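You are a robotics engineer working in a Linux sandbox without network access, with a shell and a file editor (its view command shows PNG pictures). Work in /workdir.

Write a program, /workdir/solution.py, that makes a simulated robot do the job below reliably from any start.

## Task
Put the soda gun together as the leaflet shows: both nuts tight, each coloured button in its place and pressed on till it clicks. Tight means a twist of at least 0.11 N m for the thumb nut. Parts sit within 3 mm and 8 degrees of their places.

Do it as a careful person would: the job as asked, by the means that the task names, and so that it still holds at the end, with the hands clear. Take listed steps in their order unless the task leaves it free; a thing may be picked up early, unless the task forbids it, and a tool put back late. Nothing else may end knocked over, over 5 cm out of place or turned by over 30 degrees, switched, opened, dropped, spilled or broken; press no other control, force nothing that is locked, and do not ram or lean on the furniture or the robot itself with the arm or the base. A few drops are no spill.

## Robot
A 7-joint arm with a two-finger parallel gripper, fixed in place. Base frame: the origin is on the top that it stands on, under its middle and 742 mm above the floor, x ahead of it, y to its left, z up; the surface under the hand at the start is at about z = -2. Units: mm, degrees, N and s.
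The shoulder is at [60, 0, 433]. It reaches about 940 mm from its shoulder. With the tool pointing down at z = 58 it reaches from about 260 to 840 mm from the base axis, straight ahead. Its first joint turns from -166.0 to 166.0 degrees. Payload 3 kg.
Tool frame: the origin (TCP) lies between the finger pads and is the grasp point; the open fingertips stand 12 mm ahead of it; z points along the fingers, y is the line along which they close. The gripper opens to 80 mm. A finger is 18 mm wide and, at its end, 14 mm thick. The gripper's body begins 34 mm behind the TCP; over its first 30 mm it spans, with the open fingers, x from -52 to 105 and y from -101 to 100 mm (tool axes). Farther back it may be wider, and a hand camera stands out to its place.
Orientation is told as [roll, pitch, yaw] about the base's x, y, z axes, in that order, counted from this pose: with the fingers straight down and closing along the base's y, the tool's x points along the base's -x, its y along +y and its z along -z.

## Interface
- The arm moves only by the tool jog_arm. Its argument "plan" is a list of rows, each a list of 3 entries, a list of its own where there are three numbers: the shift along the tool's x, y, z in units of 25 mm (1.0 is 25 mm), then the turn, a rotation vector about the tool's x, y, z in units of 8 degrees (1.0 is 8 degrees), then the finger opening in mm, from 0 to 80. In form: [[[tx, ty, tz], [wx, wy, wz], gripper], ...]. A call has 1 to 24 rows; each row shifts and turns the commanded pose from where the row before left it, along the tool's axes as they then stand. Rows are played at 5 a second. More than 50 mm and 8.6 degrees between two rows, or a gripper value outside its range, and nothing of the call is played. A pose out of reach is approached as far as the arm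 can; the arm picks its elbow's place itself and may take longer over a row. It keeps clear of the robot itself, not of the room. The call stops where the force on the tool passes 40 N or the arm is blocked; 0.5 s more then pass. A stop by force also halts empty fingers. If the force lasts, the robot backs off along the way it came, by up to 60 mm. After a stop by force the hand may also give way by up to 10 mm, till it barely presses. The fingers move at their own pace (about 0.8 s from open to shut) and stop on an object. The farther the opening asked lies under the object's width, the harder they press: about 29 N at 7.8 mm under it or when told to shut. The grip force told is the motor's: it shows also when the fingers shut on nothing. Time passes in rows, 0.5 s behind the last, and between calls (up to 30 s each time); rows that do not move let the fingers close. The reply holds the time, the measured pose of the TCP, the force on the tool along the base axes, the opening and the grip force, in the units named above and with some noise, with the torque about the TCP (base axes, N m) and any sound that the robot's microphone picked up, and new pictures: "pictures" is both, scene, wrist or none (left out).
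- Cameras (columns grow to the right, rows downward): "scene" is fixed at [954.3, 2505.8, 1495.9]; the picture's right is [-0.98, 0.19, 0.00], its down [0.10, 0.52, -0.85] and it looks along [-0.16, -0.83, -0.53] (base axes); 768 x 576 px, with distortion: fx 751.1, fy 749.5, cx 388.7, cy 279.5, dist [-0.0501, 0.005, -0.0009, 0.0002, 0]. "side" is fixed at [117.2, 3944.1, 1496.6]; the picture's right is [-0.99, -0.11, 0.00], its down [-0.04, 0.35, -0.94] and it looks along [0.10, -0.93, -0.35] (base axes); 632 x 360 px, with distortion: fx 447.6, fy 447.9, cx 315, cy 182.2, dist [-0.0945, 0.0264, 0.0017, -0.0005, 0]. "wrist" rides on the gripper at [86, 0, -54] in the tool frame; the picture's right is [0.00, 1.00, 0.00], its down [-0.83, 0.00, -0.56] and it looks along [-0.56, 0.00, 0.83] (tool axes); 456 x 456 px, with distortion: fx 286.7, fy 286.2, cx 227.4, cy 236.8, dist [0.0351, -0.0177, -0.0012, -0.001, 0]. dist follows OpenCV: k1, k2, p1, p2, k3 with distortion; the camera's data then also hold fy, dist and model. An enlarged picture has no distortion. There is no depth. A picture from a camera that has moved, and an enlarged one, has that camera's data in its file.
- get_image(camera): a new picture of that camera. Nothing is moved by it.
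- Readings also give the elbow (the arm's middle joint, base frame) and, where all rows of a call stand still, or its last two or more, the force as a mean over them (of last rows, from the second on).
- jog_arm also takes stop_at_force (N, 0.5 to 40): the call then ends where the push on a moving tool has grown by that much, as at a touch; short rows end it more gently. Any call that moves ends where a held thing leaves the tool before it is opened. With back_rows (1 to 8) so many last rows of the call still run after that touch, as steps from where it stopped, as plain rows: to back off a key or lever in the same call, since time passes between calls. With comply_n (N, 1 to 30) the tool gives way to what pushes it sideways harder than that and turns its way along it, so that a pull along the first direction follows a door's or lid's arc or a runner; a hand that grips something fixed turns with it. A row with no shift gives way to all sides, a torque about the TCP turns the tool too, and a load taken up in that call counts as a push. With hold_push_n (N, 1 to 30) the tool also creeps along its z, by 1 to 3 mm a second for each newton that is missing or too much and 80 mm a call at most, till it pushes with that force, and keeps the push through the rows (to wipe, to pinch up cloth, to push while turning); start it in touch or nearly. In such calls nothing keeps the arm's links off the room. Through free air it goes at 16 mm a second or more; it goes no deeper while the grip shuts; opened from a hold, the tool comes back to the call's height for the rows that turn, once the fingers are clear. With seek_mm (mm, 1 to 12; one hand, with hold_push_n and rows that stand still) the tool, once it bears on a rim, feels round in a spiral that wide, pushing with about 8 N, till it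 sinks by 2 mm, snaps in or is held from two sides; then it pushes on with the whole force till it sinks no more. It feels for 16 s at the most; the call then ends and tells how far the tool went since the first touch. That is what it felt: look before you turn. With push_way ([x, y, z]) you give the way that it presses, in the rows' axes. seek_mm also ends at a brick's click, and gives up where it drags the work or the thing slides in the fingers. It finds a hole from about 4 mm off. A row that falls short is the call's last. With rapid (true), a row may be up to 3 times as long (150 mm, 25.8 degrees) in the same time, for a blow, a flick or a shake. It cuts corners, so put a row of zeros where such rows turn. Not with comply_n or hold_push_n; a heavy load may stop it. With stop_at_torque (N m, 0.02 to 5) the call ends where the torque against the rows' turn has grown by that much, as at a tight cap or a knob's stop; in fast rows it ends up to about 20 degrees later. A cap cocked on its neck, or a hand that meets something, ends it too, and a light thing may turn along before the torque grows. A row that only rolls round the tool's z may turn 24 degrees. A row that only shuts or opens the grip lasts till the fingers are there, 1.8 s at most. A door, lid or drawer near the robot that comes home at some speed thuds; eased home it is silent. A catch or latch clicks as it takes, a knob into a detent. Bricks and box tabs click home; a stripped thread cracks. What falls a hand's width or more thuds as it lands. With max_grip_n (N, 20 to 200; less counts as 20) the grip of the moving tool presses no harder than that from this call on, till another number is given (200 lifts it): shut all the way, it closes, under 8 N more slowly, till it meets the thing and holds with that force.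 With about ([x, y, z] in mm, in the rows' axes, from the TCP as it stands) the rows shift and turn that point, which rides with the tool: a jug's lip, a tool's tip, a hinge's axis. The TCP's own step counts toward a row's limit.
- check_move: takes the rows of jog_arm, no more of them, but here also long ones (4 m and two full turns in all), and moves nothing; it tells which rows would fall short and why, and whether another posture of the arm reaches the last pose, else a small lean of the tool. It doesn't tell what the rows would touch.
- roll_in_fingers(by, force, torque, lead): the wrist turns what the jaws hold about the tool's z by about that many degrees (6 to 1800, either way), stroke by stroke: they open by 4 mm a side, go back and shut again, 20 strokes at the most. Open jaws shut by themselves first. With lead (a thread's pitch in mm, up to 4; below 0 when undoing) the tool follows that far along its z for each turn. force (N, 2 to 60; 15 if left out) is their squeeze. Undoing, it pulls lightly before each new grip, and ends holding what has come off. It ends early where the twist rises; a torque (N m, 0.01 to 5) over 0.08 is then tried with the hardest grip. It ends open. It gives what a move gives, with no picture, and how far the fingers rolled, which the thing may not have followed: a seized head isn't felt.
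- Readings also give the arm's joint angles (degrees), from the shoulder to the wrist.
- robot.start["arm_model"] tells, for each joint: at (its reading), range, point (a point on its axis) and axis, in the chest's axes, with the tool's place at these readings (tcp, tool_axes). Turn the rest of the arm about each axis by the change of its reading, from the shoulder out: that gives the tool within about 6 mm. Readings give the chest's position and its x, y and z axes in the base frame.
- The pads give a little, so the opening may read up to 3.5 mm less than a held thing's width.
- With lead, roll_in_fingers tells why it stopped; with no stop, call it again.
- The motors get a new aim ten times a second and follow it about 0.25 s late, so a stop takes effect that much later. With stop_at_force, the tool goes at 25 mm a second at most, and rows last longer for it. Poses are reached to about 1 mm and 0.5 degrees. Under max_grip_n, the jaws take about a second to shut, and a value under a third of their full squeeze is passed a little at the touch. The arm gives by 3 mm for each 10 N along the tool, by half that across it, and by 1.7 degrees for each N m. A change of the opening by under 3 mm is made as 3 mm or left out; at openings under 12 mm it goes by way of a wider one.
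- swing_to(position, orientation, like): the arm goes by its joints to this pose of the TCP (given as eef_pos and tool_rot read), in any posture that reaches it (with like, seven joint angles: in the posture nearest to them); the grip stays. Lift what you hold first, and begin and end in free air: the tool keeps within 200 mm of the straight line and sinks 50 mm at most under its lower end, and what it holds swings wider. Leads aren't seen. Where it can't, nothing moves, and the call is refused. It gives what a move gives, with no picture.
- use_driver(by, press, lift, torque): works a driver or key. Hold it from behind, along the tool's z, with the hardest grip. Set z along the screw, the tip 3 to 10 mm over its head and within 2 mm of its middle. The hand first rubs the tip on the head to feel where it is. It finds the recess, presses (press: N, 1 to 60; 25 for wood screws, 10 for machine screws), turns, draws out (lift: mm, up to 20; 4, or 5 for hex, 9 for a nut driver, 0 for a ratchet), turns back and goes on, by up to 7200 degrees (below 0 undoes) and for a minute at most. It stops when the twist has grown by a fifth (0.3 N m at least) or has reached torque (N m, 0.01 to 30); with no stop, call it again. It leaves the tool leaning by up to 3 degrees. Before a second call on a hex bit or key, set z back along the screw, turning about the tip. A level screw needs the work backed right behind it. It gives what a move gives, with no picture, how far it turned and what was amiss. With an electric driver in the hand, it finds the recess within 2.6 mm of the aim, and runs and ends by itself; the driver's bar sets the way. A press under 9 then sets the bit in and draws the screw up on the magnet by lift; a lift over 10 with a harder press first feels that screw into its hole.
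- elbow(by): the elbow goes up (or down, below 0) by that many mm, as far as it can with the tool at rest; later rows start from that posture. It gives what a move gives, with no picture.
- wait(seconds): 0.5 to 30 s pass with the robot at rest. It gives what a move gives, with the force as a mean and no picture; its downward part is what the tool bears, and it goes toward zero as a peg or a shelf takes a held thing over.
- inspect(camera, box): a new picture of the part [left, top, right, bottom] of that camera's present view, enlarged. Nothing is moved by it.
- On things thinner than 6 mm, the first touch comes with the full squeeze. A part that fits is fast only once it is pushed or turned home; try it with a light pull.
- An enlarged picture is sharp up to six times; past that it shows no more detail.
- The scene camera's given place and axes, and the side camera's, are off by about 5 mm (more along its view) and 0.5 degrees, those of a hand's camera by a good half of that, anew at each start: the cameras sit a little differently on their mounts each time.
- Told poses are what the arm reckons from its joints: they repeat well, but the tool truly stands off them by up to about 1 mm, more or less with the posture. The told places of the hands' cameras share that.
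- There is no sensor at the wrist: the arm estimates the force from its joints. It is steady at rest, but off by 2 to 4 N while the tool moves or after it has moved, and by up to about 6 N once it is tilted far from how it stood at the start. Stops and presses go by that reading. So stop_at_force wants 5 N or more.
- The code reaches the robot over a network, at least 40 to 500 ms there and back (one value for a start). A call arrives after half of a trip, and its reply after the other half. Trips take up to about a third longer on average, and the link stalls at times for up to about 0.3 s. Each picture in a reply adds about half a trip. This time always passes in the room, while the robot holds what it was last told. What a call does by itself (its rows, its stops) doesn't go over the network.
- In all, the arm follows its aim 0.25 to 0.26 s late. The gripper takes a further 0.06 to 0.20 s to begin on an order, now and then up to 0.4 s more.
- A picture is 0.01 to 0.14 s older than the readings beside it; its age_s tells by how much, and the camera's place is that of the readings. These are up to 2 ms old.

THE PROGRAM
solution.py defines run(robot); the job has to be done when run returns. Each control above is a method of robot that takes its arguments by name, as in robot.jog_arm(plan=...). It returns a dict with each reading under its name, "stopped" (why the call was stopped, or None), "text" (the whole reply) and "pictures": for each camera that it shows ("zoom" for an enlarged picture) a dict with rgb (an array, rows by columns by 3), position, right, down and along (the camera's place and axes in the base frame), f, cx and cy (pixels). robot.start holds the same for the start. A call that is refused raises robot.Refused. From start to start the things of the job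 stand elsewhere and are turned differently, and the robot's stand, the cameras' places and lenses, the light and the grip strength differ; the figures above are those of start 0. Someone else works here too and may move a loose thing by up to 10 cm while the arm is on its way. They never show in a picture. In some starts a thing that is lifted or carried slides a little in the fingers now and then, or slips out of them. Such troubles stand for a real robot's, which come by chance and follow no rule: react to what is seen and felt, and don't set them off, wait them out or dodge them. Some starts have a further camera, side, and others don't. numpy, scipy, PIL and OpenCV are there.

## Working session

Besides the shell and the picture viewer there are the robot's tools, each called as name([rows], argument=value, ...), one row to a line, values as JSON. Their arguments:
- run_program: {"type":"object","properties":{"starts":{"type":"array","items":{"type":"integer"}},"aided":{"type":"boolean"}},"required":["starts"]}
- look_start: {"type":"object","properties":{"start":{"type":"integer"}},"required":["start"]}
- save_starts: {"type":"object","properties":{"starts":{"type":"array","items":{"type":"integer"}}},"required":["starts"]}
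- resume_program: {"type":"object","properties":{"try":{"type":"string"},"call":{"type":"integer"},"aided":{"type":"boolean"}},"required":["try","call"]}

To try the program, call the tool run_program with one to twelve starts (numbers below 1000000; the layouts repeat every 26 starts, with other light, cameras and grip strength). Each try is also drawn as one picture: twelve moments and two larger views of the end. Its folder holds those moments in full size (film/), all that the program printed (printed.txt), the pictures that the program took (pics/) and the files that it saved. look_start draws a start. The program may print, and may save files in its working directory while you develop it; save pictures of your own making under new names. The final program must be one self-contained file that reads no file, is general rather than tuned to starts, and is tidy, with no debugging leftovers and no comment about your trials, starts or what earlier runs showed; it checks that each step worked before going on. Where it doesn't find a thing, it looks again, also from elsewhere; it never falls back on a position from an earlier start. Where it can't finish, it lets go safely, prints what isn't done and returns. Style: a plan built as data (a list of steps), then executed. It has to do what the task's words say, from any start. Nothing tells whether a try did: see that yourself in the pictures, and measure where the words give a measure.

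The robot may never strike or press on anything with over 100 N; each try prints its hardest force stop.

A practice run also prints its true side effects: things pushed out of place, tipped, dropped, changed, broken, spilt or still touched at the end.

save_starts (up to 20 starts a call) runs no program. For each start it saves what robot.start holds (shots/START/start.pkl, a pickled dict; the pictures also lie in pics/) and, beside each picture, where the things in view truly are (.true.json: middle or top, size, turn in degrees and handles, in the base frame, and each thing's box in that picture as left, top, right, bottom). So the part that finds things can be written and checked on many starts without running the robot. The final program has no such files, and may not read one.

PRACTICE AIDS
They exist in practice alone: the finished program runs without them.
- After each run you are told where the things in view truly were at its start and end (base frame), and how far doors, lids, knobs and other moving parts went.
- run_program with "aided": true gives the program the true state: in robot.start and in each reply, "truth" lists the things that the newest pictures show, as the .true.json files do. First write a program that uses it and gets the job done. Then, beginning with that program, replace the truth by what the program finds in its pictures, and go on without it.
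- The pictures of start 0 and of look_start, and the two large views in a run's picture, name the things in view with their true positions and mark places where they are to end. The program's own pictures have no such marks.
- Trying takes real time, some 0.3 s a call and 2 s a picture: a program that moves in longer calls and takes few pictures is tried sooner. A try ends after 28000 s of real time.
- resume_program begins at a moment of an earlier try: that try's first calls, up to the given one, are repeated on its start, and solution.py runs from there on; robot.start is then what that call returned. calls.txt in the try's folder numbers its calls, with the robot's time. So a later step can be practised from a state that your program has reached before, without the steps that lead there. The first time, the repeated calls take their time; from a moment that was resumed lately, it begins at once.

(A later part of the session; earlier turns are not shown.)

```bash
cd /workdir && cat src/10_head.py src/20_geometry.py src/30_camera.py src/40_arm.py src/50_gun.py
```

```text
"""Puts the soda gun together as its leaflet shows: valves, button plate, thumb nuts, buttons.

Everything is found with the hand camera, by laying the known shapes on the edges in its pictures.
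Units are mm, degrees and N. A pose of the hand is [x, y, z, yaw, tilt]; the tilt is a turn about
the line along which the fingers close, and raises the camera where it is positive.
The gun's frame lies on its top, amid the six bores: x points to the nozzle, y to the label.
"""
import heapq
from contextlib import suppress
from dataclasses import dataclass, replace
from functools import lru_cache
from itertools import combinations, product

import cv2
import numpy as np
from numpy.lib.stride_tricks import sliding_window_view
from numpy.linalg import norm
from scipy.optimize import least_squares, linear_sum_assignment
from scipy.spatial.transform import Rotation

# ---------------------------------------------------------------- geometry

X, Y, Z = np.eye(3)
FINGERS_DOWN = np.diag([-1.0, 1.0, -1.0])


class Trouble(Exception):
    """Something did not go as planned; the step may be tried again."""


class NoWay(Trouble):
    """No clear path was found; the hand is still in free air."""


def turn(vector):
    return Rotation.from_rotvec(vector, degrees=True).as_matrix()


def unit(vectors):
    return vectors / np.maximum(norm(vectors, axis=-1, keepdims=True), 1e-9)


def wrap(angle, low=-180.0):
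    return (angle - low) % 360 + low


def bearing(vector):
    return np.degrees(np.arctan2(vector[..., 1], vector[..., 0]))


def heading(angle):
    angle = np.radians(angle)
    return np.stack([np.cos(angle), np.sin(angle), np.zeros_like(angle)], -1)


def hand_axes(yaw, tilt):
    return turn(np.multiply.outer(yaw, Z)) @ FINGERS_DOWN @ turn(np.multiply.outer(tilt, Y))


def shifted(poses, shift):
    return np.concatenate([poses[..., :3] + shift, poses[..., 3:]], -1)


def stations(stops, spacing):
    """The stops, with rows put between them so that no value changes by more than its spacing."""
    return np.concatenate([np.linspace(one, other, int(np.abs((other - one) / spacing).max()) + 2)
                           for one, other in zip(stops, stops[1:])])


@dataclass
class Frame:
    """An upright frame."""
    origin: np.ndarray
    yaw: float

    def along(self, vectors):
        return np.asarray(vectors, float) @ turn(self.yaw * Z).T

    def at(self, points):
        return self.origin + self.along(points)

    def local(self, points):
        return (points - self.origin) @ turn(self.yaw * Z)

    def edges(self, edges):
        return self.at(edges[0]), self.along(edges[1])

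    def solids(self, solids):
        return [solid.moved(self.origin, turn(self.yaw * Z)) for solid in solids]


@dataclass
class Solid:
    """A box; a radius rounds the edges along its z, as far as to make it a cylinder."""
    middle: np.ndarray
    axes: np.ndarray
    half: np.ndarray
    radius: float = 0.0

    def moved(self, place, axes):
        return Solid(place + axes @ self.middle, axes @ self.axes, self.half, self.radius)

    def skin(self, spacing=np.inf):
        """Points on its faces; without a spacing, its corners."""
        ticks = [np.linspace(-half, half, int(2 * half / spacing) + 2) for half in self.half]
        points = np.array(list(product(*ticks)))
        return self.middle + points[(np.abs(points) == self.half).any(1)] @ self.axes.T

    def distance(self, points):
        x, y, z = np.moveaxis(np.abs((points - self.middle) @ self.axes) - self.half, -1, 0)
        return beyond(beyond(x + self.radius, y + self.radius) - self.radius, z)


def beyond(one, other):
    """The distance from a corner, given the distances from its two faces."""
    return np.where((one > 0) & (other > 0), np.sqrt(one ** 2 + other ** 2), np.maximum(one, other))


def box(*spans):
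    low, high = np.sort(np.array(spans, float)).T
    return Solid((low + high) / 2, np.eye(3), (high - low) / 2)


def axes_about(axis, toward=(0.6, 0.7, 0.4)):
    """Axes with z along the axis, and x leaning toward the other direction."""
    across = unit(np.cross(axis, np.add(toward, (1e-3, 2e-3, 0))))
    return np.stack([np.cross(across, axis), across, axis], 1)


def rod(start, end, radius):
    start, end = np.array(start, float), np.array(end, float)
    half = np.array([radius, radius, norm(end - start) / 2])
    return Solid((start + end) / 2, axes_about(unit(end - start)), half, radius)


def clearance(points, solids, enough=100.0):
    """How far each point is from the nearest solid, but no more than enough."""
    cloud = points.reshape(-1, 3)
    low, high = cloud.min(0), cloud.max(0)
    gaps = np.full(points.shape[:-1], enough)
    for solid in solids:
        if norm(solid.middle - solid.middle.clip(low, high)) < norm(solid.half) + enough:
            gaps = np.minimum(gaps, solid.distance(points))
    return gaps


def choices(*ranges):
    """Every combination of the values, as one array for each range."""
    return np.array(list(product(*ranges)), float).T


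def circle(centre, radius, count=24):
    """Edges are pairs of points and tangents; these run counterclockwise."""
    angles = np.arange(count) * 360 / count
    return centre + radius * heading(angles), heading(angles + 90)


def line(start, end, count=16):
    start, end = np.array(start, float), np.array(end, float)
    shares = (np.arange(count)[:, None] + 0.5) / count
    return start + shares * (end - start), np.tile(unit(end - start), (count, 1))


def joined(edges):
    return tuple(np.concatenate(column) for column in zip(*edges))


def rectangle(left, right, near, far, z=0.0, count=16):
    corners = [(left, near, z), (right, near, z), (right, far, z), (left, far, z)]
    return joined([line(corners[i - 1], corners[i], count) for i in range(4)])


# ---------------------------------------------------------------- pictures

CAMERA_PLACE = np.array([86.0, 0.0, -54.0])
CAMERA_AXES = np.array([[0.0, 1.0, 0.0], [-0.827, 0.0, -0.562], [-0.562, 0.0, 0.827]]).T


class Shot:
    """An enlarged picture of the hand camera. mount: how that camera is off (shift, turn)."""

    def __init__(self, picture, mount):
        self.rgb = picture["rgb"].astype(np.float32)
        self.tone = cv2.GaussianBlur(self.rgb, (0, 0), 0.8)
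        self.size = self.rgb.shape[0]
        self.focal = picture["f"]
        self.middle = np.array([picture["cx"], picture["cy"]])
        self.told_eye = np.array(picture["position"], float)
        self.told_axes = np.stack([picture[key] for key in ("right", "down", "along")], 1)
        self.open = np.pad(np.ones((self.size - 6,) * 2, np.uint8), 3)
        self.remount(mount)

    def remount(self, mount):
        self.eye = self.told_eye + self.told_axes @ mount[:3]
        self.axes = self.told_axes @ turn(mount[3:])

    def pixels(self, points):
        seen = (points - self.eye) @ self.axes
        return self.middle + self.focal * seen[..., :2] / np.maximum(seen[..., 2:], 1.0)

    def scale(self, point):
        """Pixels for each mm at that point."""
        return self.focal / max((point - self.eye) @ self.axes[:, 2], 1.0)

    def hide(self, solids):
        """Rules out the parts of the picture that these solids cover."""
        for solid in solids:
            corners = solid.skin()
            if ((corners - self.eye) @ self.axes[:, 2]).max() > 0:
                hull = cv2.convexHull(self.pixels(corners).round().astype(np.int32))
                cv2.fillConvexPoly(self.open, hull, 0)
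        return self

    def shows(self, points):
        return sample(self.open, self.pixels(points), cv2.INTER_NEAREST) > 0

    def on_level(self, pixels, z):
        rays = np.c_[(pixels - self.middle) / self.focal, np.ones(len(pixels))] @ self.axes.T
        return self.eye + rays * (z - self.eye[2]) / rays[:, 2:]

    def colours(self, points):
        return sample(self.tone, self.pixels(points))

    def across(self, points, tangents):
        """Where edges lie in the picture, and their normals there (outward on a circle)."""
        pixels = self.pixels(points)
        ahead = unit(self.pixels(points + 0.05 * tangents) - pixels)
        return pixels, np.stack([-ahead[..., 1], ahead[..., 0]], -1)

    def snap(self, points, tangents, reach, polarity=0):
        """The strongest picture edge within reach pixels of each point: place, normal, contrast."""
        pixels, normals = self.across(points, tangents)
        offsets = np.arange(-np.ceil(reach) - 0.5, np.ceil(reach) + 0.6, 0.25)
        profile = sample(self.tone, pixels[:, None] + offsets[:, None] * normals[:, None],
                         cv2.INTER_CUBIC)
        steps, offsets = profile[:, 4:] - profile[:, :-4], offsets[2:-2]
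        contrast = polarity * steps.sum(2) / 1.7 if polarity else norm(steps, axis=2)
        best = contrast.argmax(1)
        peak = (best > 0) & (best < len(offsets) - 1) & self.shows(points)
        return pixels + offsets[best, None] * normals, normals, contrast.max(1).clip(0) * peak


def sample(image, pixels, method=cv2.INTER_LINEAR):
    flat = pixels.reshape(-1, 2).astype(np.float32)
    rows = np.resize(flat, (len(flat) // 1024 + 1, 1024, 2))
    values = cv2.remap(image, rows, None, method, borderMode=cv2.BORDER_REPLICATE)
    return values.reshape(-1, *image.shape[2:])[:len(flat)].reshape(
        *pixels.shape[:-1], *image.shape[2:])


def fit(model, guess, shots, reaches, slack, polarity=0):
    """Lays model(values, shot) -> edges on the pictures.

    reaches: how far to look for an edge in each round (mm). slack: how far each value may be
    expected from the guess. Gives the values and the share of the edges that the pictures bear out.
    """
    guess = values = np.array(guess, float)

    def gaps(trial, targets):
        return np.concatenate([((shot.pixels(model(trial, shot)[0]) - place) * normal).sum(1) / scale
                               for shot, (place, normal, scale) in zip(shots, targets)])

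    for reach in reaches:
        targets, weights, shown = [], [], []
        for shot in shots:
            points, tangents = model(values, shot)
            scale = shot.scale(points.mean(0))
            place, normal, contrast = shot.snap(points, tangents, max(reach * scale, 2), polarity)
            targets.append((place, normal, max(reach * scale / 3, 0.7)))
            weights.append(np.clip((contrast - 1.5) / 4, 0, 1))
            shown.append(shot.shows(points))
        weight = np.concatenate(weights)

        def residuals(trial):
            gap = gaps(trial, targets)
            return np.r_[weight * gap / np.sqrt(1 + gap ** 2 / 2), (trial - guess) / slack]

        values = least_squares(residuals, values, x_scale=slack, max_nfev=15).x
    close = np.abs(gaps(values, targets)) < 1.5
    return values, (weight * close).sum() / max(np.concatenate(shown).sum(), 1)


# ---------------------------------------------------------------- the arm

SHOULDER = np.array([60.0, 0.0, 433.0])
UPPER_ARM, FOREARM = 326.6, 392.8
LEVERS = np.array([1, 1, 1, 0.7, 0.4, 0.4, 0.15])  # how much each joint moves the hand
STAND = [box((-205, 140), (-135, 210), (78, 100)), rod((0, 0, 0), (0, 0, 80), 105),
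         box((-90, 135), (-92, 92), (100, 200)), rod((60, 0, 200), (60, 0, 350), 70)]
PALM = [box((-19, 19), (-101, 101), (-60, -34)), box((-24, 24), (-101, 101), (-100, -60)),
        box((-52, -19), (-16, 16), (-86, -50)), box((73, 108), (-14, 14), (-88, -52)),
        box((24, 73), (-14, 14), (-108, -72))]


def fingers(opening):
    """Pads and shanks in the tool's frame."""
    return [box((-half, half), side * (opening / 2 + np.array(across)), along) for side in (-1, 1)
            for half, across, along in ((9, (0, 14), (-6, 12)), (10, (3, 20), (-17, -6)),
                                        (10.5, (6, 26), (-34, -17)))]


def poses_for(target, point, yaw, tilt):
    """The poses that bring a point, given in the tool's frame, to the target."""
    place = target - np.einsum("...ij,...j", hand_axes(yaw, tilt), point)
    return np.concatenate([place, np.stack([yaw, tilt], -1)], -1)


def view_poses(target, distance, yaw, tilt):
    """The poses that have the target in the middle of the camera's view."""
    return poses_for(target, CAMERA_PLACE + np.multiply.outer(distance, CAMERA_AXES[:, 2]), yaw, tilt)


def eyes_at(poses):
    return poses[:, :3] + hand_axes(poses[:, 3], poses[:, 4]) @ CAMERA_PLACE


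def strain(poses):
    """Roughly how awkward each pose is for the arm; infinite where it is surely out of reach."""
    pointing = hand_axes(poses[:, 3], poses[:, 4])[..., 2]
    flange = poses[:, :3] - 207 * pointing - SHOULDER
    outward, side = heading(bearing(flange)), heading(bearing(flange) + 90)
    wrist = flange + 88 * unit(np.cross(side, pointing))
    span = norm(wrist, axis=1)

    def pitch(vectors):
        return np.degrees(np.arctan2((vectors * outward).sum(1), -vectors[:, 2]))

    fold = np.arccos(((span ** 2 + FOREARM ** 2 - UPPER_ARM ** 2) / (2 * span * FOREARM)).clip(-1, 1))
    bend = pitch(wrist) - np.degrees(fold) - 12 - pitch(pointing)
    twist = wrap(poses[:, 3] - bearing(flange), -132)
    lean = np.degrees(np.arcsin((pointing * side).sum(1)))
    costs = sum(np.interp(value, limits, (3, 0, 0, 3), 8, 8) for value, limits in (
        (span, (245, 310, 670, 714)), (bend, (-26, -10, 150, 170)), (lean, (-53, -5, 5, 53)),
        (twist, (-100, -70, 165, 195)), ((wrist * outward).sum(1), (150, 200, 800, 900))))
    return np.where(span < 730, costs.clip(0, 10), np.inf)


class Linkage:
    """The arm's joints, as the robot describes them. Postures are rows of joint angles."""

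    def __init__(self, start):
        self.model = {key: np.array(value, float) for key, value in start["arm_model"].items()}
        self.chest = np.array(start["chest position"], float)
        self.low, self.high = (self.model["range"] + [4, -4]).T

    def frames(self, postures):
        """The tool's place and axes, and a point and the direction of each joint's axis."""
        model, shift, pivots, hinges = self.model, self.chest, [], []
        axes = np.tile(np.eye(3), (len(postures), 1, 1))
        for angles, point, axis in zip((postures - model["at"]).T, model["point"], unit(model["axis"])):
            pivots.append(shift + axes @ point)
            hinges.append(axes @ axis)
            axes = axes @ turn(np.outer(angles, axis))
            shift = pivots[-1] - axes @ point
        return (shift + axes @ model["tcp"], axes @ model["tool_axes"].T,
                np.stack(pivots, 1), np.stack(hinges, 1))

    def solve(self, pose, postures):
        """The postures that reach the pose, as far as they are found from the given ones."""
        goal = hand_axes(*pose[3:])
        for _ in range(30 if len(postures) else 0):
            place, axes, pivots, hinges = self.frames(postures)
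            spin = Rotation.from_matrix(goal @ axes.transpose(0, 2, 1)).as_rotvec()
            miss = np.c_[(pose[:3] - place) / 300, spin]
            there = norm(miss, axis=1) < 1e-3
            slopes = np.concatenate([np.cross(hinges, place[:, None] - pivots) / 300, hinges], 2)
            slopes[(postures <= self.low) | (postures >= self.high)] *= 0.2
            damped = slopes.transpose(0, 2, 1) @ slopes + 1e-3 * np.eye(6)
            steps = np.degrees(slopes @ np.linalg.solve(damped, miss[..., None]))[..., 0]
            steps /= np.maximum(np.abs(steps).max(1, keepdims=True) / 25, 1)
            postures = (postures + steps).clip(self.low, self.high)
            if there.all():
                break
        return postures[there] if len(postures) else postures

    def postures_for(self, pose):
        """Postures that reach the pose, with the elbow and the wrist turned in various ways."""
        way = bearing(pose[:3] - 207 * hand_axes(*pose[3:])[:, 2] - SHOULDER)
        seeds = [[way - elbow, 30, elbow, 125, wrist, 30, wrap(way - pose[3] - wrist, self.low[6] - 15)]
                 for elbow, wrist in product((0, -35, 35), (0, -80, 80, -155, 155))]
        return self.solve(pose, np.clip(seeds, self.low, self.high))

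    def discomfort(self, postures):
        cramp = (12 - np.minimum(postures - self.low, self.high - postures)).clip(0).sum(1)
        return np.abs(postures[:, 2]) + np.abs(postures[:, 4]) / 2 + 5 * cramp


class Arm:
    """Moves the hand along straight lines, and keeps its readings."""

    def __init__(self, robot):
        self.robot = robot
        self.lens = robot.start["pictures"]["wrist"]
        self.linkage = Linkage(robot.start)
        self.mount = np.zeros(6)
        self.heard = ""
        self.note(robot.start)
        self.opening = float(np.clip(self.width, 0, 80))

    def note(self, reply, aim=None):
        """Keeps a reply's readings. aim: where the call should have ended, if nothing stopped it."""
        self.reply = reply
        self.place = np.array(reply["eef_pos"], float)
        self.axes = Rotation.from_euler("xyz", reply["tool_rot"], degrees=True).as_matrix()
        self.axes = self.axes @ FINGERS_DOWN
        self.joints = np.array(reply["joint angles"], float)
        self.width = reply["width"]
        self.heard += "".join(row for row in reply["text"].splitlines() if row.startswith("heard"))
        self.aim_place, self.aim_axes = aim or (self.place, self.axes)

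    @property
    def pose(self):
        tilt = np.degrees(np.arctan2(self.axes[2, 0], -self.axes[2, 2]))
        return np.r_[self.place, bearing(self.axes[:, 1]) - 90, tilt]

    def rows(self, poses, step, swing=7.5):
        """The rows that lead through the poses, by at most step mm and swing degrees each."""
        rows, place, axes = [], self.aim_place, self.aim_axes
        start = np.r_[place, self.pose[3:]]
        for end in poses:
            end = np.r_[end[:3], wrap(end[3], start[3] - 180), end[4]]
            count = int(max(norm(end[:3] - start[:3]) / step, norm(end[3:] - start[3:]) / swing)) + 1
            for pose in np.linspace(start, end, count + 1)[1:]:
                new_axes = hand_axes(*pose[3:])
                spin = Rotation.from_matrix(axes.T @ new_axes).as_rotvec(degrees=True)
                spin *= min(1, (swing + 1) / max(norm(spin), 1e-9))
                rows.append([((pose[:3] - place) @ axes / 25).tolist(), (spin / 8).tolist(),
                             self.opening])
                place, axes = pose[:3], axes @ turn(spin)
            start = end
        return rows

    def can_follow(self, poses):
        """Whether the robot itself finds that it can go through the poses from here."""
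        return "every row is in reach" in self.robot.check_move(plan=self.rows(poses, 35))["text"]

    def go(self, *poses, step=35.0, **guards):
        """Goes through the poses; tells whether it got to the last without a stop."""
        rows = self.rows(poses, step)
        for first in range(0, len(rows), 24):
            reply = self.robot.jog_arm(plan=rows[first:first + 24], **guards)
            if reply["stopped"] or "out of reach" in reply["text"]:
                self.note(reply)
                return False
            self.note(reply, (poses[-1][:3], hand_axes(*poses[-1][3:])))
        return True

    def move(self, *poses, **options):
        """Goes through free air, and learns from the miss where the arm's own aim lies."""
        if not self.go(*poses, **options):
            raise Trouble(self.reply["stopped"] or "a pose was out of reach")
        miss = Rotation.from_matrix(self.axes @ self.aim_axes.T).as_rotvec(degrees=True)
        self.aim_place = self.aim_place + 0.4 * (self.place - self.aim_place)
        self.aim_axes = turn(0.4 * miss) @ self.aim_axes

    def swing(self, goal):
        """Goes to these joint angles through free air, in legs that are nearly straight."""
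        legs = int(np.abs((goal - self.joints) * LEVERS).max() / 50) + 1
        for joints in np.linspace(self.joints, goal, legs + 1)[1:]:
            (place,), (axes,), _, _ = self.linkage.frames(joints[None])
            angles = Rotation.from_matrix(axes @ FINGERS_DOWN).as_euler("xyz", degrees=True)
            try:
                reply = self.robot.swing_to(position=place.tolist(), orientation=angles.tolist(),
                                            like=joints.tolist())
            except self.robot.Refused as refusal:
                raise NoWay(refusal) from None
            self.note(reply, None if reply["stopped"] else (place, axes))
            if reply["stopped"]:
                raise Trouble(reply["stopped"])

    def hold_still(self, count, **options):
        reply = self.robot.jog_arm(plan=[[[0, 0, 0], [0, 0, 0], self.opening]] * count, **options)
        self.note(reply, None if options or reply["stopped"] else (self.aim_place, self.aim_axes))

    def grip(self, opening):
        self.opening = float(opening)
        self.hold_still(2)

    def twist(self, angle):
        """Turns the hand about its own axis; clockwise from above if the angle is positive."""
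        count = int(abs(angle) / 15) + 1
        self.note(self.robot.jog_arm(plan=[[[0, 0, 0], [0, 0, angle / count / 8], self.opening]] * count))
        if self.reply["stopped"]:
            raise Trouble(self.reply["stopped"])

    def roll(self, **options):
        """Turns what is between the fingers; tells whether that ended at the torque asked for."""
        self.note(self.robot.roll_in_fingers(**options))
        self.opening = float(np.clip(self.width, 0, 80))
        return "torque asked" in (self.reply["stopped"] or "")

    def shoot(self, point=None, radius=None):
        """A picture of what lies within radius of the point, or of the whole view."""
        size = self.lens["rgb"].shape[0]
        middle, half = np.full(2, size / 2), size / 2
        if point is not None:
            seen = ((point - self.place) @ self.axes - CAMERA_PLACE) @ CAMERA_AXES - self.mount[:3]
            scale = self.lens["f"] / max(seen[2], 1.0)
            half = np.clip(radius * scale, size / 12, size / 2)
            middle = np.clip([self.lens["cx"], self.lens["cy"]] + scale * seen[:2], half, size - half)
        area = np.round(np.r_[middle - half, middle + half]).astype(int).tolist()
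        self.note(self.robot.wait(seconds=0.5), (self.aim_place, self.aim_axes))
        shot = Shot(self.robot.inspect(camera="wrist", box=area)["pictures"]["zoom"], self.mount)
        return shot.hide([solid.moved(self.place, self.axes) for solid in fingers(self.width + 2)])


# ---------------------------------------------------------------- finding the gun

GUN_HEIGHT = 70.0
BORES = np.array([[x, y, 0.0] for y in (-13, 13) for x in (27, 0, -27)])
STUDS = np.array([[56.0, 0.0, 0.0], [-56.0, 0.0, 0.0]])
BORE_EDGES = joined([circle(bore, 6.75) for bore in BORES])
LABEL_DOTS = np.array([[x, y, 3 - GUN_HEIGHT] for y in (41, 63) for x in (35, 0, -35)])
BASE_PLATE = box((-170, 100), (-45, 81), (-GUN_HEIGHT, 3 - GUN_HEIGHT))
HOSE = [(-160, 0, -15), (-188, -1, -17), (-200, -18, -21), (-205, -60, -30), (-205, -108, -29),
        (-205, -126, -42), (-205, -128, -70)]
GUN_HEAD = box((-68, 68), (-26, 26), (-29, 0))
GUN_BODY = [GUN_HEAD, rod((-150, 0, -15), (-68, 0, -15), 18),
            box((68, 90), (-17, 17), (-42, 0)), box((90, 106), (-11, 11), (-54, -16)),
            box((-119, -111), (-24, 24), (-67, 3)), box((-126, -104), (-22, 22), (-67, -25)),
            box((-60, 60), (-15, 15), (-67, -29)),
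            *(rod(start, end, 9) for start, end in zip(HOSE, HOSE[1:]))]
GUN_FITTINGS = [BASE_PLATE, rod(HOSE[-1], HOSE[-1] + 5 * Z, 16),
                *(rod(stud, stud + 15 * Z, 2.5) for stud in STUDS)]


def spot_gun(shot, level):
    """The gun's frame, but for half a turn, from six black spots on a dark face; or None."""
    grey = shot.tone.mean(2)
    bore = 13.5 * shot.focal / (shot.eye[2] - level)
    reach = int(round(0.8 * bore))
    ring = cv2.circle(np.zeros((2 * reach + 1,) * 2, np.uint8), (reach, reach), reach, 1)
    darker = cv2.GaussianBlur(grey, (0, 0), bore / 8) < 0.7 * cv2.erode(grey, ring)
    middles = cv2.connectedComponentsWithStats(darker.astype(np.uint8))[3][1:]
    spots = shot.on_level(middles, level)
    found = []
    for one, other in combinations(spots, 2):
        size = norm(one - other) / 26
        if abs(size - 1) < 0.15:
            frame = Frame((one + other) / 2, bearing(one - other) + 90)
            gaps = norm(frame.at(size * BORES)[:, None] - spots, axis=2)
            shade = shot.colours(frame.at([[x, 0, 0] for x in (-40, -13, 13, 40)])).mean()
            if gaps.min(1).max() < 4 and shade < 105:
                six = spots[gaps.argmin(1)]
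                found.append((shade, Frame(six.mean(0), bearing(BORES[:, 0] @ six))))
    return min(found, key=lambda entry: entry[0])[1] if found else None


def label_contrast(shot, gun):
    """How much brighter the label's dots are than the black between them."""
    between = [[x, y, LABEL_DOTS[0, 2]] for y in (41, 63) for x in (-49, -17, 17, 49)]
    return (np.median(shot.colours(gun.at(LABEL_DOTS)).max(1))
            - np.median(shot.colours(gun.at(between)).max(1)))


def fit_mount(shots, gun):
    """The camera's mount and the gun's frame that fit pictures of the bores from all sides."""
    def bores(values, shot):
        shot.remount(values[:6])
        return Frame(values[6:9], values[9]).edges(BORE_EDGES)

    sightings = []
    for shot in shots:
        seen = spot_gun(shot, gun.origin[2])
        if seen:
            seen.yaw = gun.yaw + wrap(2 * (seen.yaw - gun.yaw)) / 2
            values, _ = fit(lambda v, _: Frame(v[:3], v[3]).edges(BORE_EDGES),
                            np.r_[seen.origin, seen.yaw], [shot], (3, 1), [10, 10, 10, 3], 1)
            sightings.append((shot, shot.pixels(Frame(values[:3], values[3]).at(BORE_EDGES[0]))))
    if len(sightings) < 4:
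        raise Trouble("the bores were not seen from enough sides")
    guess = np.r_[np.zeros(6), gun.origin, gun.yaw]
    slack = np.array([3, 3, 4, 0.3, 0.3, 0.3, 20, 20, 20, 5])
    rough = least_squares(lambda v: np.concatenate(
        [(shot.pixels(bores(v, shot)[0]) - pixels).ravel() / 10 for shot, pixels in sightings]
        + [(v - guess) / slack]), guess, x_scale=slack).x
    values, support = fit(bores, rough, [shot for shot, _ in sightings], (2, 1.5), slack, 1)
    if support < 0.6:
        raise Trouble("the pictures of the gun do not agree")
    return values[:6], Frame(values[6:9], values[9])
```

```bash
cd /workdir && cat src/60_parts.py src/80_scout.py
```

```text
# ---------------------------------------------------------------- the parts


@dataclass(frozen=True)
class Turned:
    """A round kind of part.

    profile: (height, radius) from foot to head. rims: such circles that show inside the outline.
    holds: where it can be gripped, as (from height, to height, width); the best comes first.
    """
    name: str
    count: int
    profile: tuple
    rims: tuple
    holds: tuple

    @property
    def height(self):
        return self.profile[-1][0]

    @property
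    def radius(self):
        return max(radius for _, radius in self.profile)

    @property
    def barrels(self):
        return [(low, high, radius) for (low, radius), (high, _) in zip(self.profile, self.profile[1:])
                if high - low > 4]

    @property
    def solids(self):
        return [rod(-self.height / 2 * Z, (min(high + 2.5, self.height) - self.height / 2) * Z, radius)
                for _, high, radius in self.barrels]

    @lru_cache(maxsize=None)
    def outline(self, slant):
        """The edges that show from slant degrees off the axis, toward x."""
        heights, radii = np.array(self.profile).T
        view = turn(slant * Y) @ Z

        def blocked(points, way):
            rays = points[:, None] + np.geomspace(0.2, 40, 40)[:, None] * way
            within = np.interp(rays[..., 2], heights, radii, 0, 0) - norm(rays[..., :2], axis=2)
            return (within > 0.02).any(1)

        edges = []
        for height, radius in sorted({*self.profile, *self.rims}):
            points, tangents = circle(height * Z, radius, 4 * round(radius))
            shown = ~blocked(points, -view) | ((height, radius) in self.rims)
            edges.append((points[shown], tangents[shown]))
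        for (low, high, radius), side in product(self.barrels, (-Y, Y)):
            count = round((high - low) * view[0] / 1.6)
            edges.append(line(radius * side + low * Z, radius * side + high * Z, count))
        points, tangents = joined(edges)
        shown = ~blocked(points, view)
        return points[shown] - self.height / 2 * Z, tangents[shown]

    def edges(self, view):
        points, tangents = self.outline(2 * round(np.degrees(np.arccos(view[2].clip(-1, 1))) / 2))
        x, y = unit(view[:2] + 1e-6)
        spin = np.array([[x, y, 0], [-y, x, 0], [0, 0, 1]])
        return points @ spin, tangents @ spin


class Plate:
    name, count, height, radius = "button plate", 1, 6, 73
    holds = ((-1.3, 6, 52),)
    solids = [box((-68, 68), (-26, 26), (-3, 3))]
    face = joined([*(circle(bore + 3 * Z, 5.6, 14) for bore in BORES),
                   *(circle(stud + 3 * Z, 3.3, 8) for stud in STUDS), rectangle(-68, 68, -26, 26, 3, 8)])

    def edges(self, view):
        return self.face


VALVE = Turned("valve", 6, ((0, 5), (1.4, 6.5), (17.4, 6.5), (17.5, 5), (33.5, 5), (36, 3.5)),
               ((36, 3.5), (17.4, 6.5), (13.3, 6.5), (5.3, 6.5), (0, 5)),
               ((17.4, 36, 10), (25, 36, 10), (0.5, 17.4, 13)))
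NUT = Turned("thumb nut", 2, ((0, 7.8), (2, 7.8), (2.1, 5.7), (7.9, 5.7), (8, 9.3), (17.5, 9.3), (19, 8.55)),
             ((19, 8.55), (2, 7.8), (0, 7.8), (0, 3)), ((8, 19, 19), (11.5, 19, 19)))
BUTTON = Turned("button", 6, ((0, 8), (11.8, 8), (13, 6.85)),
                ((13, 6.85), (0, 8), (0, 5.3)), ((0.5, 13, 16), (5.5, 7.5, 16)))
PLATE = Plate()
PLATE_REST = box((-55, 55), (-36, 36), (-20, -7))
KINDS = (VALVE, PLATE, NUT, BUTTON)


@dataclass(eq=False)
class Part:
    """Its z runs from foot to head.

    score: how well the pictures bear it out. sunk: the height up to which it is hidden.
    """
    kind: object
    middle: np.ndarray
    axes: np.ndarray
    score: float = 0.0
    colour: np.ndarray = None
    sunk: float = -1.0

    @property
    def axis(self):
        return self.axes[:, 2]

    @property
    def stance(self):
        """1 if it stands, 0 if it lies on its side, -1 if it stands on its head."""
        return round(self.axis[2])

    @property
    def solids(self):
        return [solid.moved(self.middle, self.axes) for solid in self.kind.solids]

    def at(self, height):
        return self.middle + (height - self.kind.height / 2) * self.axis

    def keeps_off(self, solids):
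        return clearance(self.at(self.kind.height * np.array([[0.25], [0.75]])), solids).min() > 1

    def moved(self, place, axes):
        return replace(self, middle=place + axes @ self.middle, axes=axes @ self.axes)

    def relative_to(self, place, axes):
        return self.moved(-place @ axes, axes.T)

    def nudged(self, change):
        return replace(self, middle=self.middle + change[:3], axes=turn(change[3:]) @ self.axes)

    def edges(self, eye, like=None):
        """The edges that show from the eye; like: a nearby pose that decides which ones those are."""
        like = like or self
        points, tangents = self.kind.edges(unit(eye - like.middle) @ like.axes)
        shown = points[:, 2] > self.sunk - self.kind.height / 2
        return self.middle + points[shown] @ self.axes.T, tangents[shown] @ self.axes.T


def standing(kind, foot, yaw=0.0):
    return Part(kind, foot + kind.height / 2 * Z, turn(yaw * Z))


def rests(kind, stances=(1, 0, -1)):
    """The ways in which a part of that kind can rest on the origin."""
    if kind is PLATE:
        return [standing(kind, height * Z, yaw) for height in (0, 14) for yaw in range(0, 180, 4)]
    upright = standing(kind, np.zeros(3))
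    lying = [Part(kind, kind.radius * Z, axes_about(heading(float(angle))))
             for angle in range(0, 360, 10 if kind is VALVE else 20)]
    ways = [upright, replace(upright, axes=turn(180 * X)), *lying]
    return [part for part in ways if part.stance in stances]


# ---------------------------------------------------------------- finding things on the table

ASKEW = np.diag([2, 2, 1, 2, 2, 6.0])[[0, 1, 5, 2, 3, 4]]
ON_TABLE = ASKEW[:4]
FAINT, FAIR, GOOD, CERTAIN = 0.24, 0.3, 0.36, 0.48  # scores


def edge_field(image):
    """The edges as complex numbers: the angle is twice the edge's, the size 1 on a clear edge."""
    tone = np.log(image.clip(0) + 40)
    slopes = (cv2.Scharr(tone, -1, 0, 1) - 1j * cv2.Scharr(tone, -1, 1, 0)) / 32
    nearby = cv2.dilate((np.abs(slopes) ** 2).sum(2), np.ones((3, 3)))
    return (slopes ** 2).sum(2) / (nearby + 0.035 ** 2)


def flattened(shot, grid):
    """The picture as it falls on a level grid of points."""
    blur = 0.45 * norm(grid[0, 1] - grid[0, 0]) * shot.scale(grid.mean((0, 1)))
    tone = cv2.GaussianBlur(shot.rgb, (0, 0), np.clip(blur, 0.4, 8))
    return sample(tone, shot.pixels(grid), cv2.INTER_CUBIC)


def level_grid(frame, xs, ys, z):
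    return frame.at(np.stack(np.broadcast_arrays(xs, ys[:, None], z), -1))


def spot_parts(shots, area, half, shapes, bench):
    """Where the shapes may rest within half (x, y) of the area's origin; the likeliest first."""
    lift, rim, taken = 10.0, 76, bench.obstacles()
    cell = int(np.clip(min(shot.eye[2] - area.origin[2] for shot in shots) / 9, 20, 40))
    counts = np.ceil(2 * np.array(half) / cell).astype(int)
    xs, ys = (np.arange(-rim, count * cell + rim) - count * cell // 2 for count in counts)
    grid = level_grid(area, xs, ys, lift)
    views = [(area.local(shot.eye), edge_field(flattened(shot, grid)), shot.shows(grid)) for shot in shots]
    busy = np.any([(np.abs(field) > 0.6) & shown for _, field, shown in views], 0)
    views = [(eye, sliding_window_view(field * shown, (cell, cell)),
              sliding_window_view(shown, (cell, cell))) for eye, field, shown in views]

    def agreement(shape, column, row, rise):
        agreed, seen = 0, 0.3
        for eye, field, shown in views:
            eye = eye - [xs[column + cell // 2], ys[row + cell // 2], rise]
            points, tangents = shape.edges(eye)
            rays = np.stack([points, points + 0.1 * tangents]) - eye
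            here, ahead = (eye + rays * (lift - rise - eye[2]) / rays[..., 2:]) @ [1, 1j, 0]
            at = (row + here.imag.round().astype(int).clip(-rim, rim),
                  column + here.real.round().astype(int).clip(-rim, rim))
            expected = np.exp(-2j * np.angle(ahead - here)).astype(np.complex64)
            agreed += np.einsum("i,ijk", expected, field[at]).real / len(here)
            seen += shown[at].sum(0, np.uint8) / len(here)
        return agreed / seen

    found = []
    for column, row in product(*(rim + cell * np.arange(count) for count in counts)):
        places = grid[row:row + cell:4, column:column + cell:4]
        places = places[clearance(places, taken) > shapes[0].kind.radius / 4]
        if busy[row - 8:row + cell + 8, column - 8:column + cell + 8].sum() < 15:
            continue
        for rise in {rise for rise in bench.floor(places) - area.origin[2] if rise > -lift}:
            scores = np.array([agreement(shape, column, row, rise) for shape in shapes])
            best = scores.max(0)
            for y, x in np.argwhere((best > 0.18) & (best == cv2.dilate(best, np.ones((11, 11))))):
                shape = replace(shapes[scores[:, y, x].argmax()], score=best[y, x])
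                found.append(shape.moved(area.at([xs[column + x], ys[row + y], rise]), turn(area.yaw * Z)))
    return sorted((part for part in found if part.keeps_off(taken)), key=lambda part: -part.score)


def slide(part, shot, slack=1.5, normal=None):
    """The part, moved by up to slack mm to where the picture bears it out best.

    It is moved in the plane with that normal, or else across the line of sight.
    """
    points, tangents = part.edges(shot.eye)
    pixels, normals = shot.across(points, tangents)
    step, reach = shot.scale(part.middle) / 2, round(2 * slack)
    corner = pixels.min(0) - step * (reach + 2)
    cells = ((pixels - corner) / step).round().astype(int).clip(0, 600)
    grid = corner + step * np.stack(np.meshgrid(*map(np.arange, cells.max(0) + reach + 3)), -1)
    field = edge_field(sample(cv2.GaussianBlur(shot.rgb, (0, 0), max(0.45 * step, 0.5)), grid, cv2.INTER_CUBIC))
    around = sliding_window_view(field, (2 * reach + 1,) * 2)[cells[:, 1] - reach, cells[:, 0] - reach]
    shown = shot.shows(points)
    scores = np.tensordot(shown * (normals @ [1j, 1]) ** 2, around, 1).real
    row, column = np.unravel_index(scores.argmax(), scores.shape)
    ray = unit(part.middle - shot.eye)
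    shift = shot.axes[:, :2] @ [column - reach, row - reach] / 2
    normal = ray if normal is None else normal
    return replace(part, middle=part.middle + shift - ray * (normal @ shift) / (normal @ ray),
                   score=scores.max() / max(shown.sum(), 0.6 * len(points)))


def likeliest(parts):
    return max(parts, key=lambda part: part.score)


def refine(part, shots, freedom, reaches=(1.5, 0.7, 0.4)):
    """The part, laid closely on the pictures.

    freedom: rows of (shift, turn); each is a way in which the part may be off, by a likely amount.
    """
    values, _ = fit(lambda v, shot: part.nudged(v @ freedom).edges(shot.eye, part),
                    np.zeros(len(freedom)), shots, reaches, np.ones(len(freedom)))
    part = part.nudged(values @ freedom)
    weights = [min(0.5 + shot.shows(part.edges(shot.eye)[0]).mean(), 1) for shot in shots]
    return replace(part, score=sum(slide(part, shot).score for shot in shots) / max(sum(weights), 1))


def recognise(shots, area, half, kinds, bench):
    """The parts of these kinds that seem to rest in the area, besides those that are known."""
    found = [refine(guess, shots, ASKEW if kind is PLATE else ON_TABLE, (2, 1)) for kind in kinds
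             for guess in spot_parts(shots, area, half, rests(kind), bench)[:10]]
    return sorted(found, key=lambda part: -part.score)


def tint(colour):
    """A colour without its brightness."""
    return np.divide(colour, np.sum(colour, -1, keepdims=True) + 1e-6)


def spot_leaflet(shots, table):
    """Solids round the leaflet and what is kept beside it, from its foot: where wood meets paper."""
    xs, ys = np.arange(-450, 450, 1.5), np.arange(-440, -110, 1.5)
    grid = level_grid(table, xs, ys, 0)
    shown = [shot.shows(grid) for shot in shots]
    colours = sum(flattened(shot, grid).clip(1) * (seen[..., None] + 1e-3) for shot, seen in zip(shots, shown))
    hue_steps = norm(tint(colours[4:]) - tint(colours[:-4]), axis=2)
    border = np.pad(np.tanh(hue_steps / 0.06), ((2, 2), (0, 0))) * np.any(shown, 0)
    lines = []
    for angle in np.arange(-25, 25, 0.25):
        rows = np.arange(len(ys))[:, None] + np.round(xs * np.tan(np.radians(angle)) / 1.5).astype(int)
        total = np.cumsum(border[rows.clip(0, len(ys) - 1), np.arange(len(xs))] - 0.35, 1)
        for count in range(240, 330, 3):
            runs = total[:, count:] - total[:, :-count]
            row, first = np.unravel_index(runs.argmax(), runs.shape)
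            lines.append((runs.max(), ys[row], angle, xs[first], xs[first + count]))
    score, y, angle, first, last = max(lines)
    if score < 0:
        raise Trouble("the leaflet was not found")
    ends = np.array([first - 15, last + 15]) / np.cos(np.radians(angle))
    sheet = box(ends, (-200, 0), (-20, 320)).moved(np.zeros(3), turn(18 * X))
    foot = Frame(table.at([0, y, 0]), table.yaw + angle)
    return foot.solids([sheet, box(ends, (-230, -100), (0, 305)), box((last, 700), (-230, -50), (0, 120))])


def spot_rack(shots, table):
    """The valve stand, a broad blue patch, as a list of one solid; an empty list if there is none."""
    grid = level_grid(table, np.arange(104, 460, 2), np.arange(-180, 220, 2), 14)
    votes = 0
    for shot in shots:
        red, _, blue = np.moveaxis(shot.colours(grid), -1, 0)
        votes = votes + shot.shows(grid) * np.sign(blue - 1.33 * red)
    patches = (votes > 0).astype(np.uint8)
    for change, size in ((cv2.MORPH_CLOSE, 11), (cv2.MORPH_OPEN, 33)):
        patches = cv2.morphologyEx(patches, change, cv2.getStructuringElement(cv2.MORPH_ELLIPSE, (size, size)))
    outlines = cv2.findContours(patches, cv2.RETR_EXTERNAL, cv2.CHAIN_APPROX_SIMPLE)[0]
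    return [Solid(grid[round(y), round(x)] - 7 * Z, turn((table.yaw + angle) * Z), np.array([*size, 5]) + 2)
            for (x, y), size, angle in map(cv2.minAreaRect, outlines)]


# ---------------------------------------------------------------- looking about

COLOURS = {"yellow": (180, 150, 55), "orange": (170, 95, 45), "blue": (55, 75, 150),
           "red": (140, 48, 45), "white": (170, 168, 180), "green": (52, 105, 70)}


@dataclass(frozen=True)
class Search:
    """Tiles to be pictured: their middles in the table's frame, their half size, and from how far."""
    tiles: list
    half: tuple
    distance: float


WHOLE_TABLE = Search([(x, y, 0) for row, y in enumerate((-150, 30, 210))
                      for x in (-365, -135, 95, 325)[::(-1) ** row]], (118, 93), 380)
BY_THE_GUN = Search([(x * side - 60, 45 * side, 0) for side in (1, -1) for x in (-110, 0, 110)], (60, 50), 230)
ON_THE_GUN = Search([(0, 0, GUN_HEIGHT)], (70, 30), 230)


def sight_gun(arm):
    """Looks round from high up till the gun is seen; gives its rough frame and a close picture."""
    def swing_to_any(poses):
        postures = np.concatenate([arm.linkage.postures_for(pose) for pose in poses])
        if len(postures):
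            arm.swing(postures[arm.linkage.discomfort(postures).round(-1).argmin()])

    arm.opening = 80.0
    arm.move(np.r_[arm.place[:2], max(arm.place[2], 430), arm.pose[3:]])
    first = bearing(arm.place - SHOULDER) + 20
    for way in sorted((25, -45, 80), key=lambda angle: abs(angle - first)) + [50, -10, -80]:
        swing_to_any([np.r_[SHOULDER + 430 * heading(way), way, 24]])
        gun = spot_gun(arm.shoot(), GUN_HEIGHT - 4)
        if gun:
            swing_to_any(view_poses(gun.origin, distance, bearing(gun.origin - SHOULDER), 30)
                         for distance in (400, 460, 340))
            shot = arm.shoot(gun.origin, 110)
            gun = spot_gun(shot, gun.origin[2])
        if gun:
            return max((Frame(gun.origin, gun.yaw + half) for half in (0, 180)),
                       key=lambda frame: label_contrast(shot, frame)), shot
    raise Trouble("the gun was not found")


def measure_gun(arm):
    """Circles the gun, to learn both where it is and how the camera sits on the hand."""
    gun, shot = sight_gun(arm)
    pilot, shots, way = Pilot(arm, Bench(gun)), [shot], bearing(gun.origin - SHOULDER)
    changes = choices((0, -40, -80), (0, -15, 15), (0, -10, 10, 20))
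    for view in ((260, 0, 0), (170, 0, 30), (150, -75, 0), (160, 5, -15), (150, 85, 0),
                 (160, 165, -15), (180, 165, 25), (260, 100, 0)):
        distances, yaws, tilts = (changes.T + view).T
        pilot.visit(view_poses(gun.origin, distances, way + yaws, tilts), [0.1, 0.3, 0.4] @ np.abs(changes))
        shots.append(arm.shoot(gun.origin, 60))
    arm.mount, gun = fit_mount(shots, gun)
    return gun


class Scout:
    """Finds what stands on the table."""

    def __init__(self, pilot):
        self.pilot, self.bench = pilot, pilot.bench
        self.last_seen = []  # parts that were lost from sight, as they were last known
        self.sweeps = 0

    def map_furniture(self):
        table, shots = self.bench.table, []
        for x, y in ((-150, -210), (130, -210), (220, -20)):
            shots.append(self.pilot.look(table.at([x, y, 0]), 330, 500, side=table.along(Y) / 2))
        self.bench.furniture = spot_leaflet(shots, table)
        racks = spot_rack(shots, table)
        self.bench.low_things += racks
        self.bench.ledges += racks

    def sweep(self, search):
        """Pictures each tile from two sides; gives what may be missing parts."""
        table = self.bench.table
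        side = heading(table.yaw + 90 + 50 * self.sweeps)
        self.sweeps += 1
        tiles = [(point, []) for point in table.at(search.tiles)]
        for way in (1, -1):
            for point, shots in tiles[::way]:
                offset = (point - SHOULDER) * [1, 1, 0]
                aim = point + 10 * Z + unit(offset) * (np.clip(norm(offset), 200, 830) - norm(offset))
                with suppress(NoWay):
                    shots.append(self.pilot.look(aim, max(search.half) + 30, search.distance, shots, way * side))
        return [part for point, shots in tiles if shots
                for part in recognise(shots, Frame(point, table.yaw), search.half, self.bench.missing(), self.bench)]

    def examine(self, guess):
        """Looks closely from two sides, or three in doubt; notes and tells whether a part is there."""
        shots = []

        def look():
            shots.append(self.pilot.look(guess.middle, 38 + guess.kind.radius, 165 + guess.kind.radius, shots))
            return shots[-1]

        area = Frame(np.r_[guess.middle[:2], self.bench.floor(guess.middle)], 0)
        kinds = [PLATE] if guess.kind is PLATE else [VALVE, NUT, BUTTON]
        for part in recognise([look(), look()], area, (20, 20), kinds, self.bench)[:1]:
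            if (part.kind in self.bench.missing() and part.score > GOOD
                    and (part.score > CERTAIN or slide(part, look()).score > FAIR)):
                spots = circle(part.middle, 3, 8)[0]
                colour = np.median([shot.colours(spots) for shot in shots], (0, 1))
                self.bench.loose.append(replace(part, colour=colour))
                return True
        return False

    def follow_up(self, guesses):
        """Examines the likeliest guesses, till several in a row have come to nothing."""
        misses = []
        for guess in sorted(guesses, key=lambda part: -part.score):
            if (len(misses) < 6 and guess.score > FAINT and guess.kind in self.bench.missing()
                    and guess.keeps_off(self.bench.obstacles())
                    and all(norm(guess.middle - miss) > 14 for miss in misses)):
                misses.append(guess.middle)
                with suppress(NoWay):
                    if self.examine(guess):
                        misses.clear()

    def take_stock(self):
        """Searches for the parts that are missing: where they were, round there, then everywhere."""
        lost, self.last_seen = self.last_seen, []
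        self.follow_up(lost)
        nearby = Search([self.bench.table.local(part.middle) * [1, 1, 0] for part in lost], (130, 130), 380)
        for search in (nearby, WHOLE_TABLE, BY_THE_GUN, ON_THE_GUN):
            if self.bench.missing() and search.tiles:
                self.follow_up(self.sweep(search))

    def lose(self, part, shift=0):
        """Notes that the part is no longer where it was thought to be, but perhaps so far from there."""
        if part in self.bench.loose:
            self.bench.loose.remove(part)
        middle = np.r_[part.middle[:2], self.bench.floor(part.middle) + 10] + shift
        self.last_seen.append(replace(part, middle=middle, score=1.0))

    def known(self, kind, colour):
        """The loose parts of that kind; of buttons, the one of that colour."""
        parts = [part for part in self.bench.loose if part.kind is kind]
        if not (colour and parts):
            return parts
        buttons = parts + [part for part in self.bench.fitted if part.kind is kind]
        gaps = norm(tint([part.colour for part in buttons])[:, None] - tint(list(COLOURS.values())), axis=2)
        return [buttons[index] for index, name in zip(*linear_sum_assignment(gaps ** 2))
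                if list(COLOURS)[name] == colour and gaps[index, name] < 0.2 and index < len(parts)]

    def find(self, kind, colour):
        """The same, after a search if one is needed."""
        if self.last_seen or not self.known(kind, colour):
            self.take_stock()
        if not self.known(kind, colour):
            raise Trouble(f"the {kind.name} was not found")
        return self.known(kind, colour)
```

```bash
cd /workdir && cat tmp/build.py; cat tmp/g1.py; cat tmp/sum.sh; cat tmp/seg.sh; ls; ls runs 2>/dev/null | tail -30
```

```text
"""build.py [stop=..] [resume=RUN:stepname] [tries=N] [extra=file]"""
import sys,glob,pickle,base64
o=dict(a.split('=',1) for a in sys.argv[1:])
s=''.join(open(f).read() for f in sorted(glob.glob('/workdir/src/*.py')))+open('/workdir/dev/hook.py').read()+open('/workdir/dev/main.py').read()
s+='STOP=%r\n'%o.get('stop')
if 'resume' in o:
    run,step=o['resume'].split(':'); S=pickle.load(open('/workdir/runs/%s/extra.pkl'%run,'rb'))['snap']
    n=[k for k,v in S.items() if step in v['step']][0]; print('resume call',n,S[n]['step'])
    s+='import base64\nRESUME=pickle.loads(base64.b64decode(%r))\n'%base64.b64encode(pickle.dumps(S[n]))
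else: s+='RESUME=None\n'
if 'tries' in o: s+='TRIES=%s\n'%o['tries']
if 'extra' in o: s+=open(o['extra']).read()
open('/workdir/solution.py','w').write(s); compile(s,'solution.py','exec')
exec(open('/workdir/tmp/off.py').read())
import os,json
class Fake(Arm):
    def __init__(s,start):
        s.linkage=Linkage(start); s.width=80; s.opening=80; s.n=0; s.swing(s.linkage.postures_for(np.array([450,0,430,0,0.]))[0])
    def swing(s,q):
        s.joints=q; (s.place,),(s.axes,),_,_=s.linkage.frames(q[None]); s.n+=1
if not os.path.exists('tmp/lay.pkl'):
    D={}
    for st,run in sorted(RUNS.items()):
        S,ex,gun=load(run); b=Bench(gun); W=[masked(s,gun) for s in S if s.tag=='wide']
        tr=list(ex['truth'])
        for f in glob.glob('shots/%d/pics/*.true.json'%st): tr+=json.load(open(f))['things']
        D[st%26]=dict(st=st,gun=(gun.origin,gun.yaw),fur=[s.__dict__ for s in spot_leaflet(W,b.table)],rack=[s.__dict__ for s in spot_rack(W,b.table)],truth=tr)
    pickle.dump(D,open('tmp/lay.pkl','wb'))
D=pickle.load(open('tmp/lay.pkl','rb'))
start=pickle.load(open('shots/0/start.pkl','rb'))
def world(l):
    d=D[l]; b=Bench(Frame(*d['gun'])); b.furniture=[Solid(**s) for s in d['fur']]; b.low_things+=[Solid(**s) for s in d['rack']]
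    for t in d['truth']:
        k={'valve':VALVE,'thumb nut':NUT,'button plate':PLATE}.get(t['name'],BUTTON if t['name'].endswith(' button') else None)
        c=np.array(t['centre'])
        if k and not any(norm(p.middle-c)<6 for p in b.loose):
            lying=k is VALVE and t['foot_top_z'][1]-t['foot_top_z'][0]<25
            b.loose.append(Part(k,c,axes_about(heading(b.gun.yaw+{21:92.,23:-105.,15:-5.}[l])) if lying else turn(t['yaw']*Z)))
    return b
if __name__=='__main__':
  for l in sorted(D)[int(sys.argv[1])::2]:
    b=world(l); arm=Fake(start); pilot=Pilot(arm,b); out=[]; t0=time.time(); N=len(b.loose)
    for kind in KINDS:
        for part in sorted([p for p in b.loose if p.kind is kind], key=lambda one: -clearance(one.middle + 15 * Z, b.obstacles(one))):
            paths,op,costs=grips(part); hidden=b.free_sight(part.middle,eyes_at(paths[:,0]))<6; obs=b.obstacles(but=part); n=[0]
            def room(i):
                n[0]+=1
                return pilot.room_along(paths[i],obs,op[i],part.relative_to(paths[i,-1,:3],hand_axes(*paths[i,-1,3:])))
            tag='%s%s(%d,%d)r%d'%(kind.name[:1] if kind is not PLATE else 'P','' if part.stance else 'L',*b.gun.local(part.middle)[:2],norm((part.middle-SHOULDER)[:2]))
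            try:
                i=pilot.approach(paths,costs+3*hidden,room)
                if costs[i]>5 or room(i)<5 or hidden[i] or abs(arm.joints[[2,4]]).max()>60: out.append('%s t%d c%.0f o%d rm%.1f q%d,%d%s'%(tag,paths[i,0,4],costs[i],op[i],room(i),*arm.joints[[2,4]],' H'*int(hidden[i])))
            except NoWay: out.append(tag+' NOWAY n%d'%n[0])
            b.loose.remove(part)
    print(l,N,'%.0fs'%(time.time()-t0),' | '.join(out),flush=True)
#!/bin/bash
# one line for each step; arg 2: grep filter
grep -E "^STEP|^END|^< (height_above|height_on|check_grip|pick)|^> (feel_in|drag|set_down|sweep)|NOTHING|PRINT|REFUSED|Error" /workdir/runs/$1/dbg.txt | uniq | sed -e 's/^[<>] //' -e 's/height_above/h/' -e 's/height_on/on/' -e 's/check_grip held/cg/' -e 's/pick held/pk/' -e 's/  */ /g' -e 's/ lean / /' -e 's/ real [0-9]*//' -e 's/ call / #/' -e 's/put [io]n //' -e 's/the //g' | cut -c1-130 | tr '\n' ';' | sed 's/STEP/\n/g' | grep -E "${2:-.}" | cut -c1-${3:-600}; echo
#!/bin/bash
# seg.sh RUN "step" [lines] [width]: log of a step
awk "/^STEP /{if(p) exit} /^STEP .*$2/{p=1} p{print}" /workdir/runs/$1/dbg.txt | sed -e "s/{'position[^}]*}//" -e 's/ Tz [-0-9.]*//' -e "s/{'stop_at_force': \([0-9.]*\)}/S\1/" -e 's/,//g' -e 's/  */ /g' -e 's/the force on the tool changed by as much as was asked/FORCE/' | grep -vE " wait |refine" | head -${3:-60} | cut -c1-${4:-200}
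dev
pics
runs
shots
solution.py
src
start0
tmp
024_start0
025_start0
026_start10
026_start15
026_start17
026_start23
026_start3
026_start7
027_start133
027_start134
027_start136
027_start141
027_start144
027_start147
027_start149
027_start151
027_start154
027_start155
028_start134
028_start144
028_start147
028_start157
028_start158
028_start161
028_start164
028_start165
028_start169
028_start172
028_start174
028_start178
```

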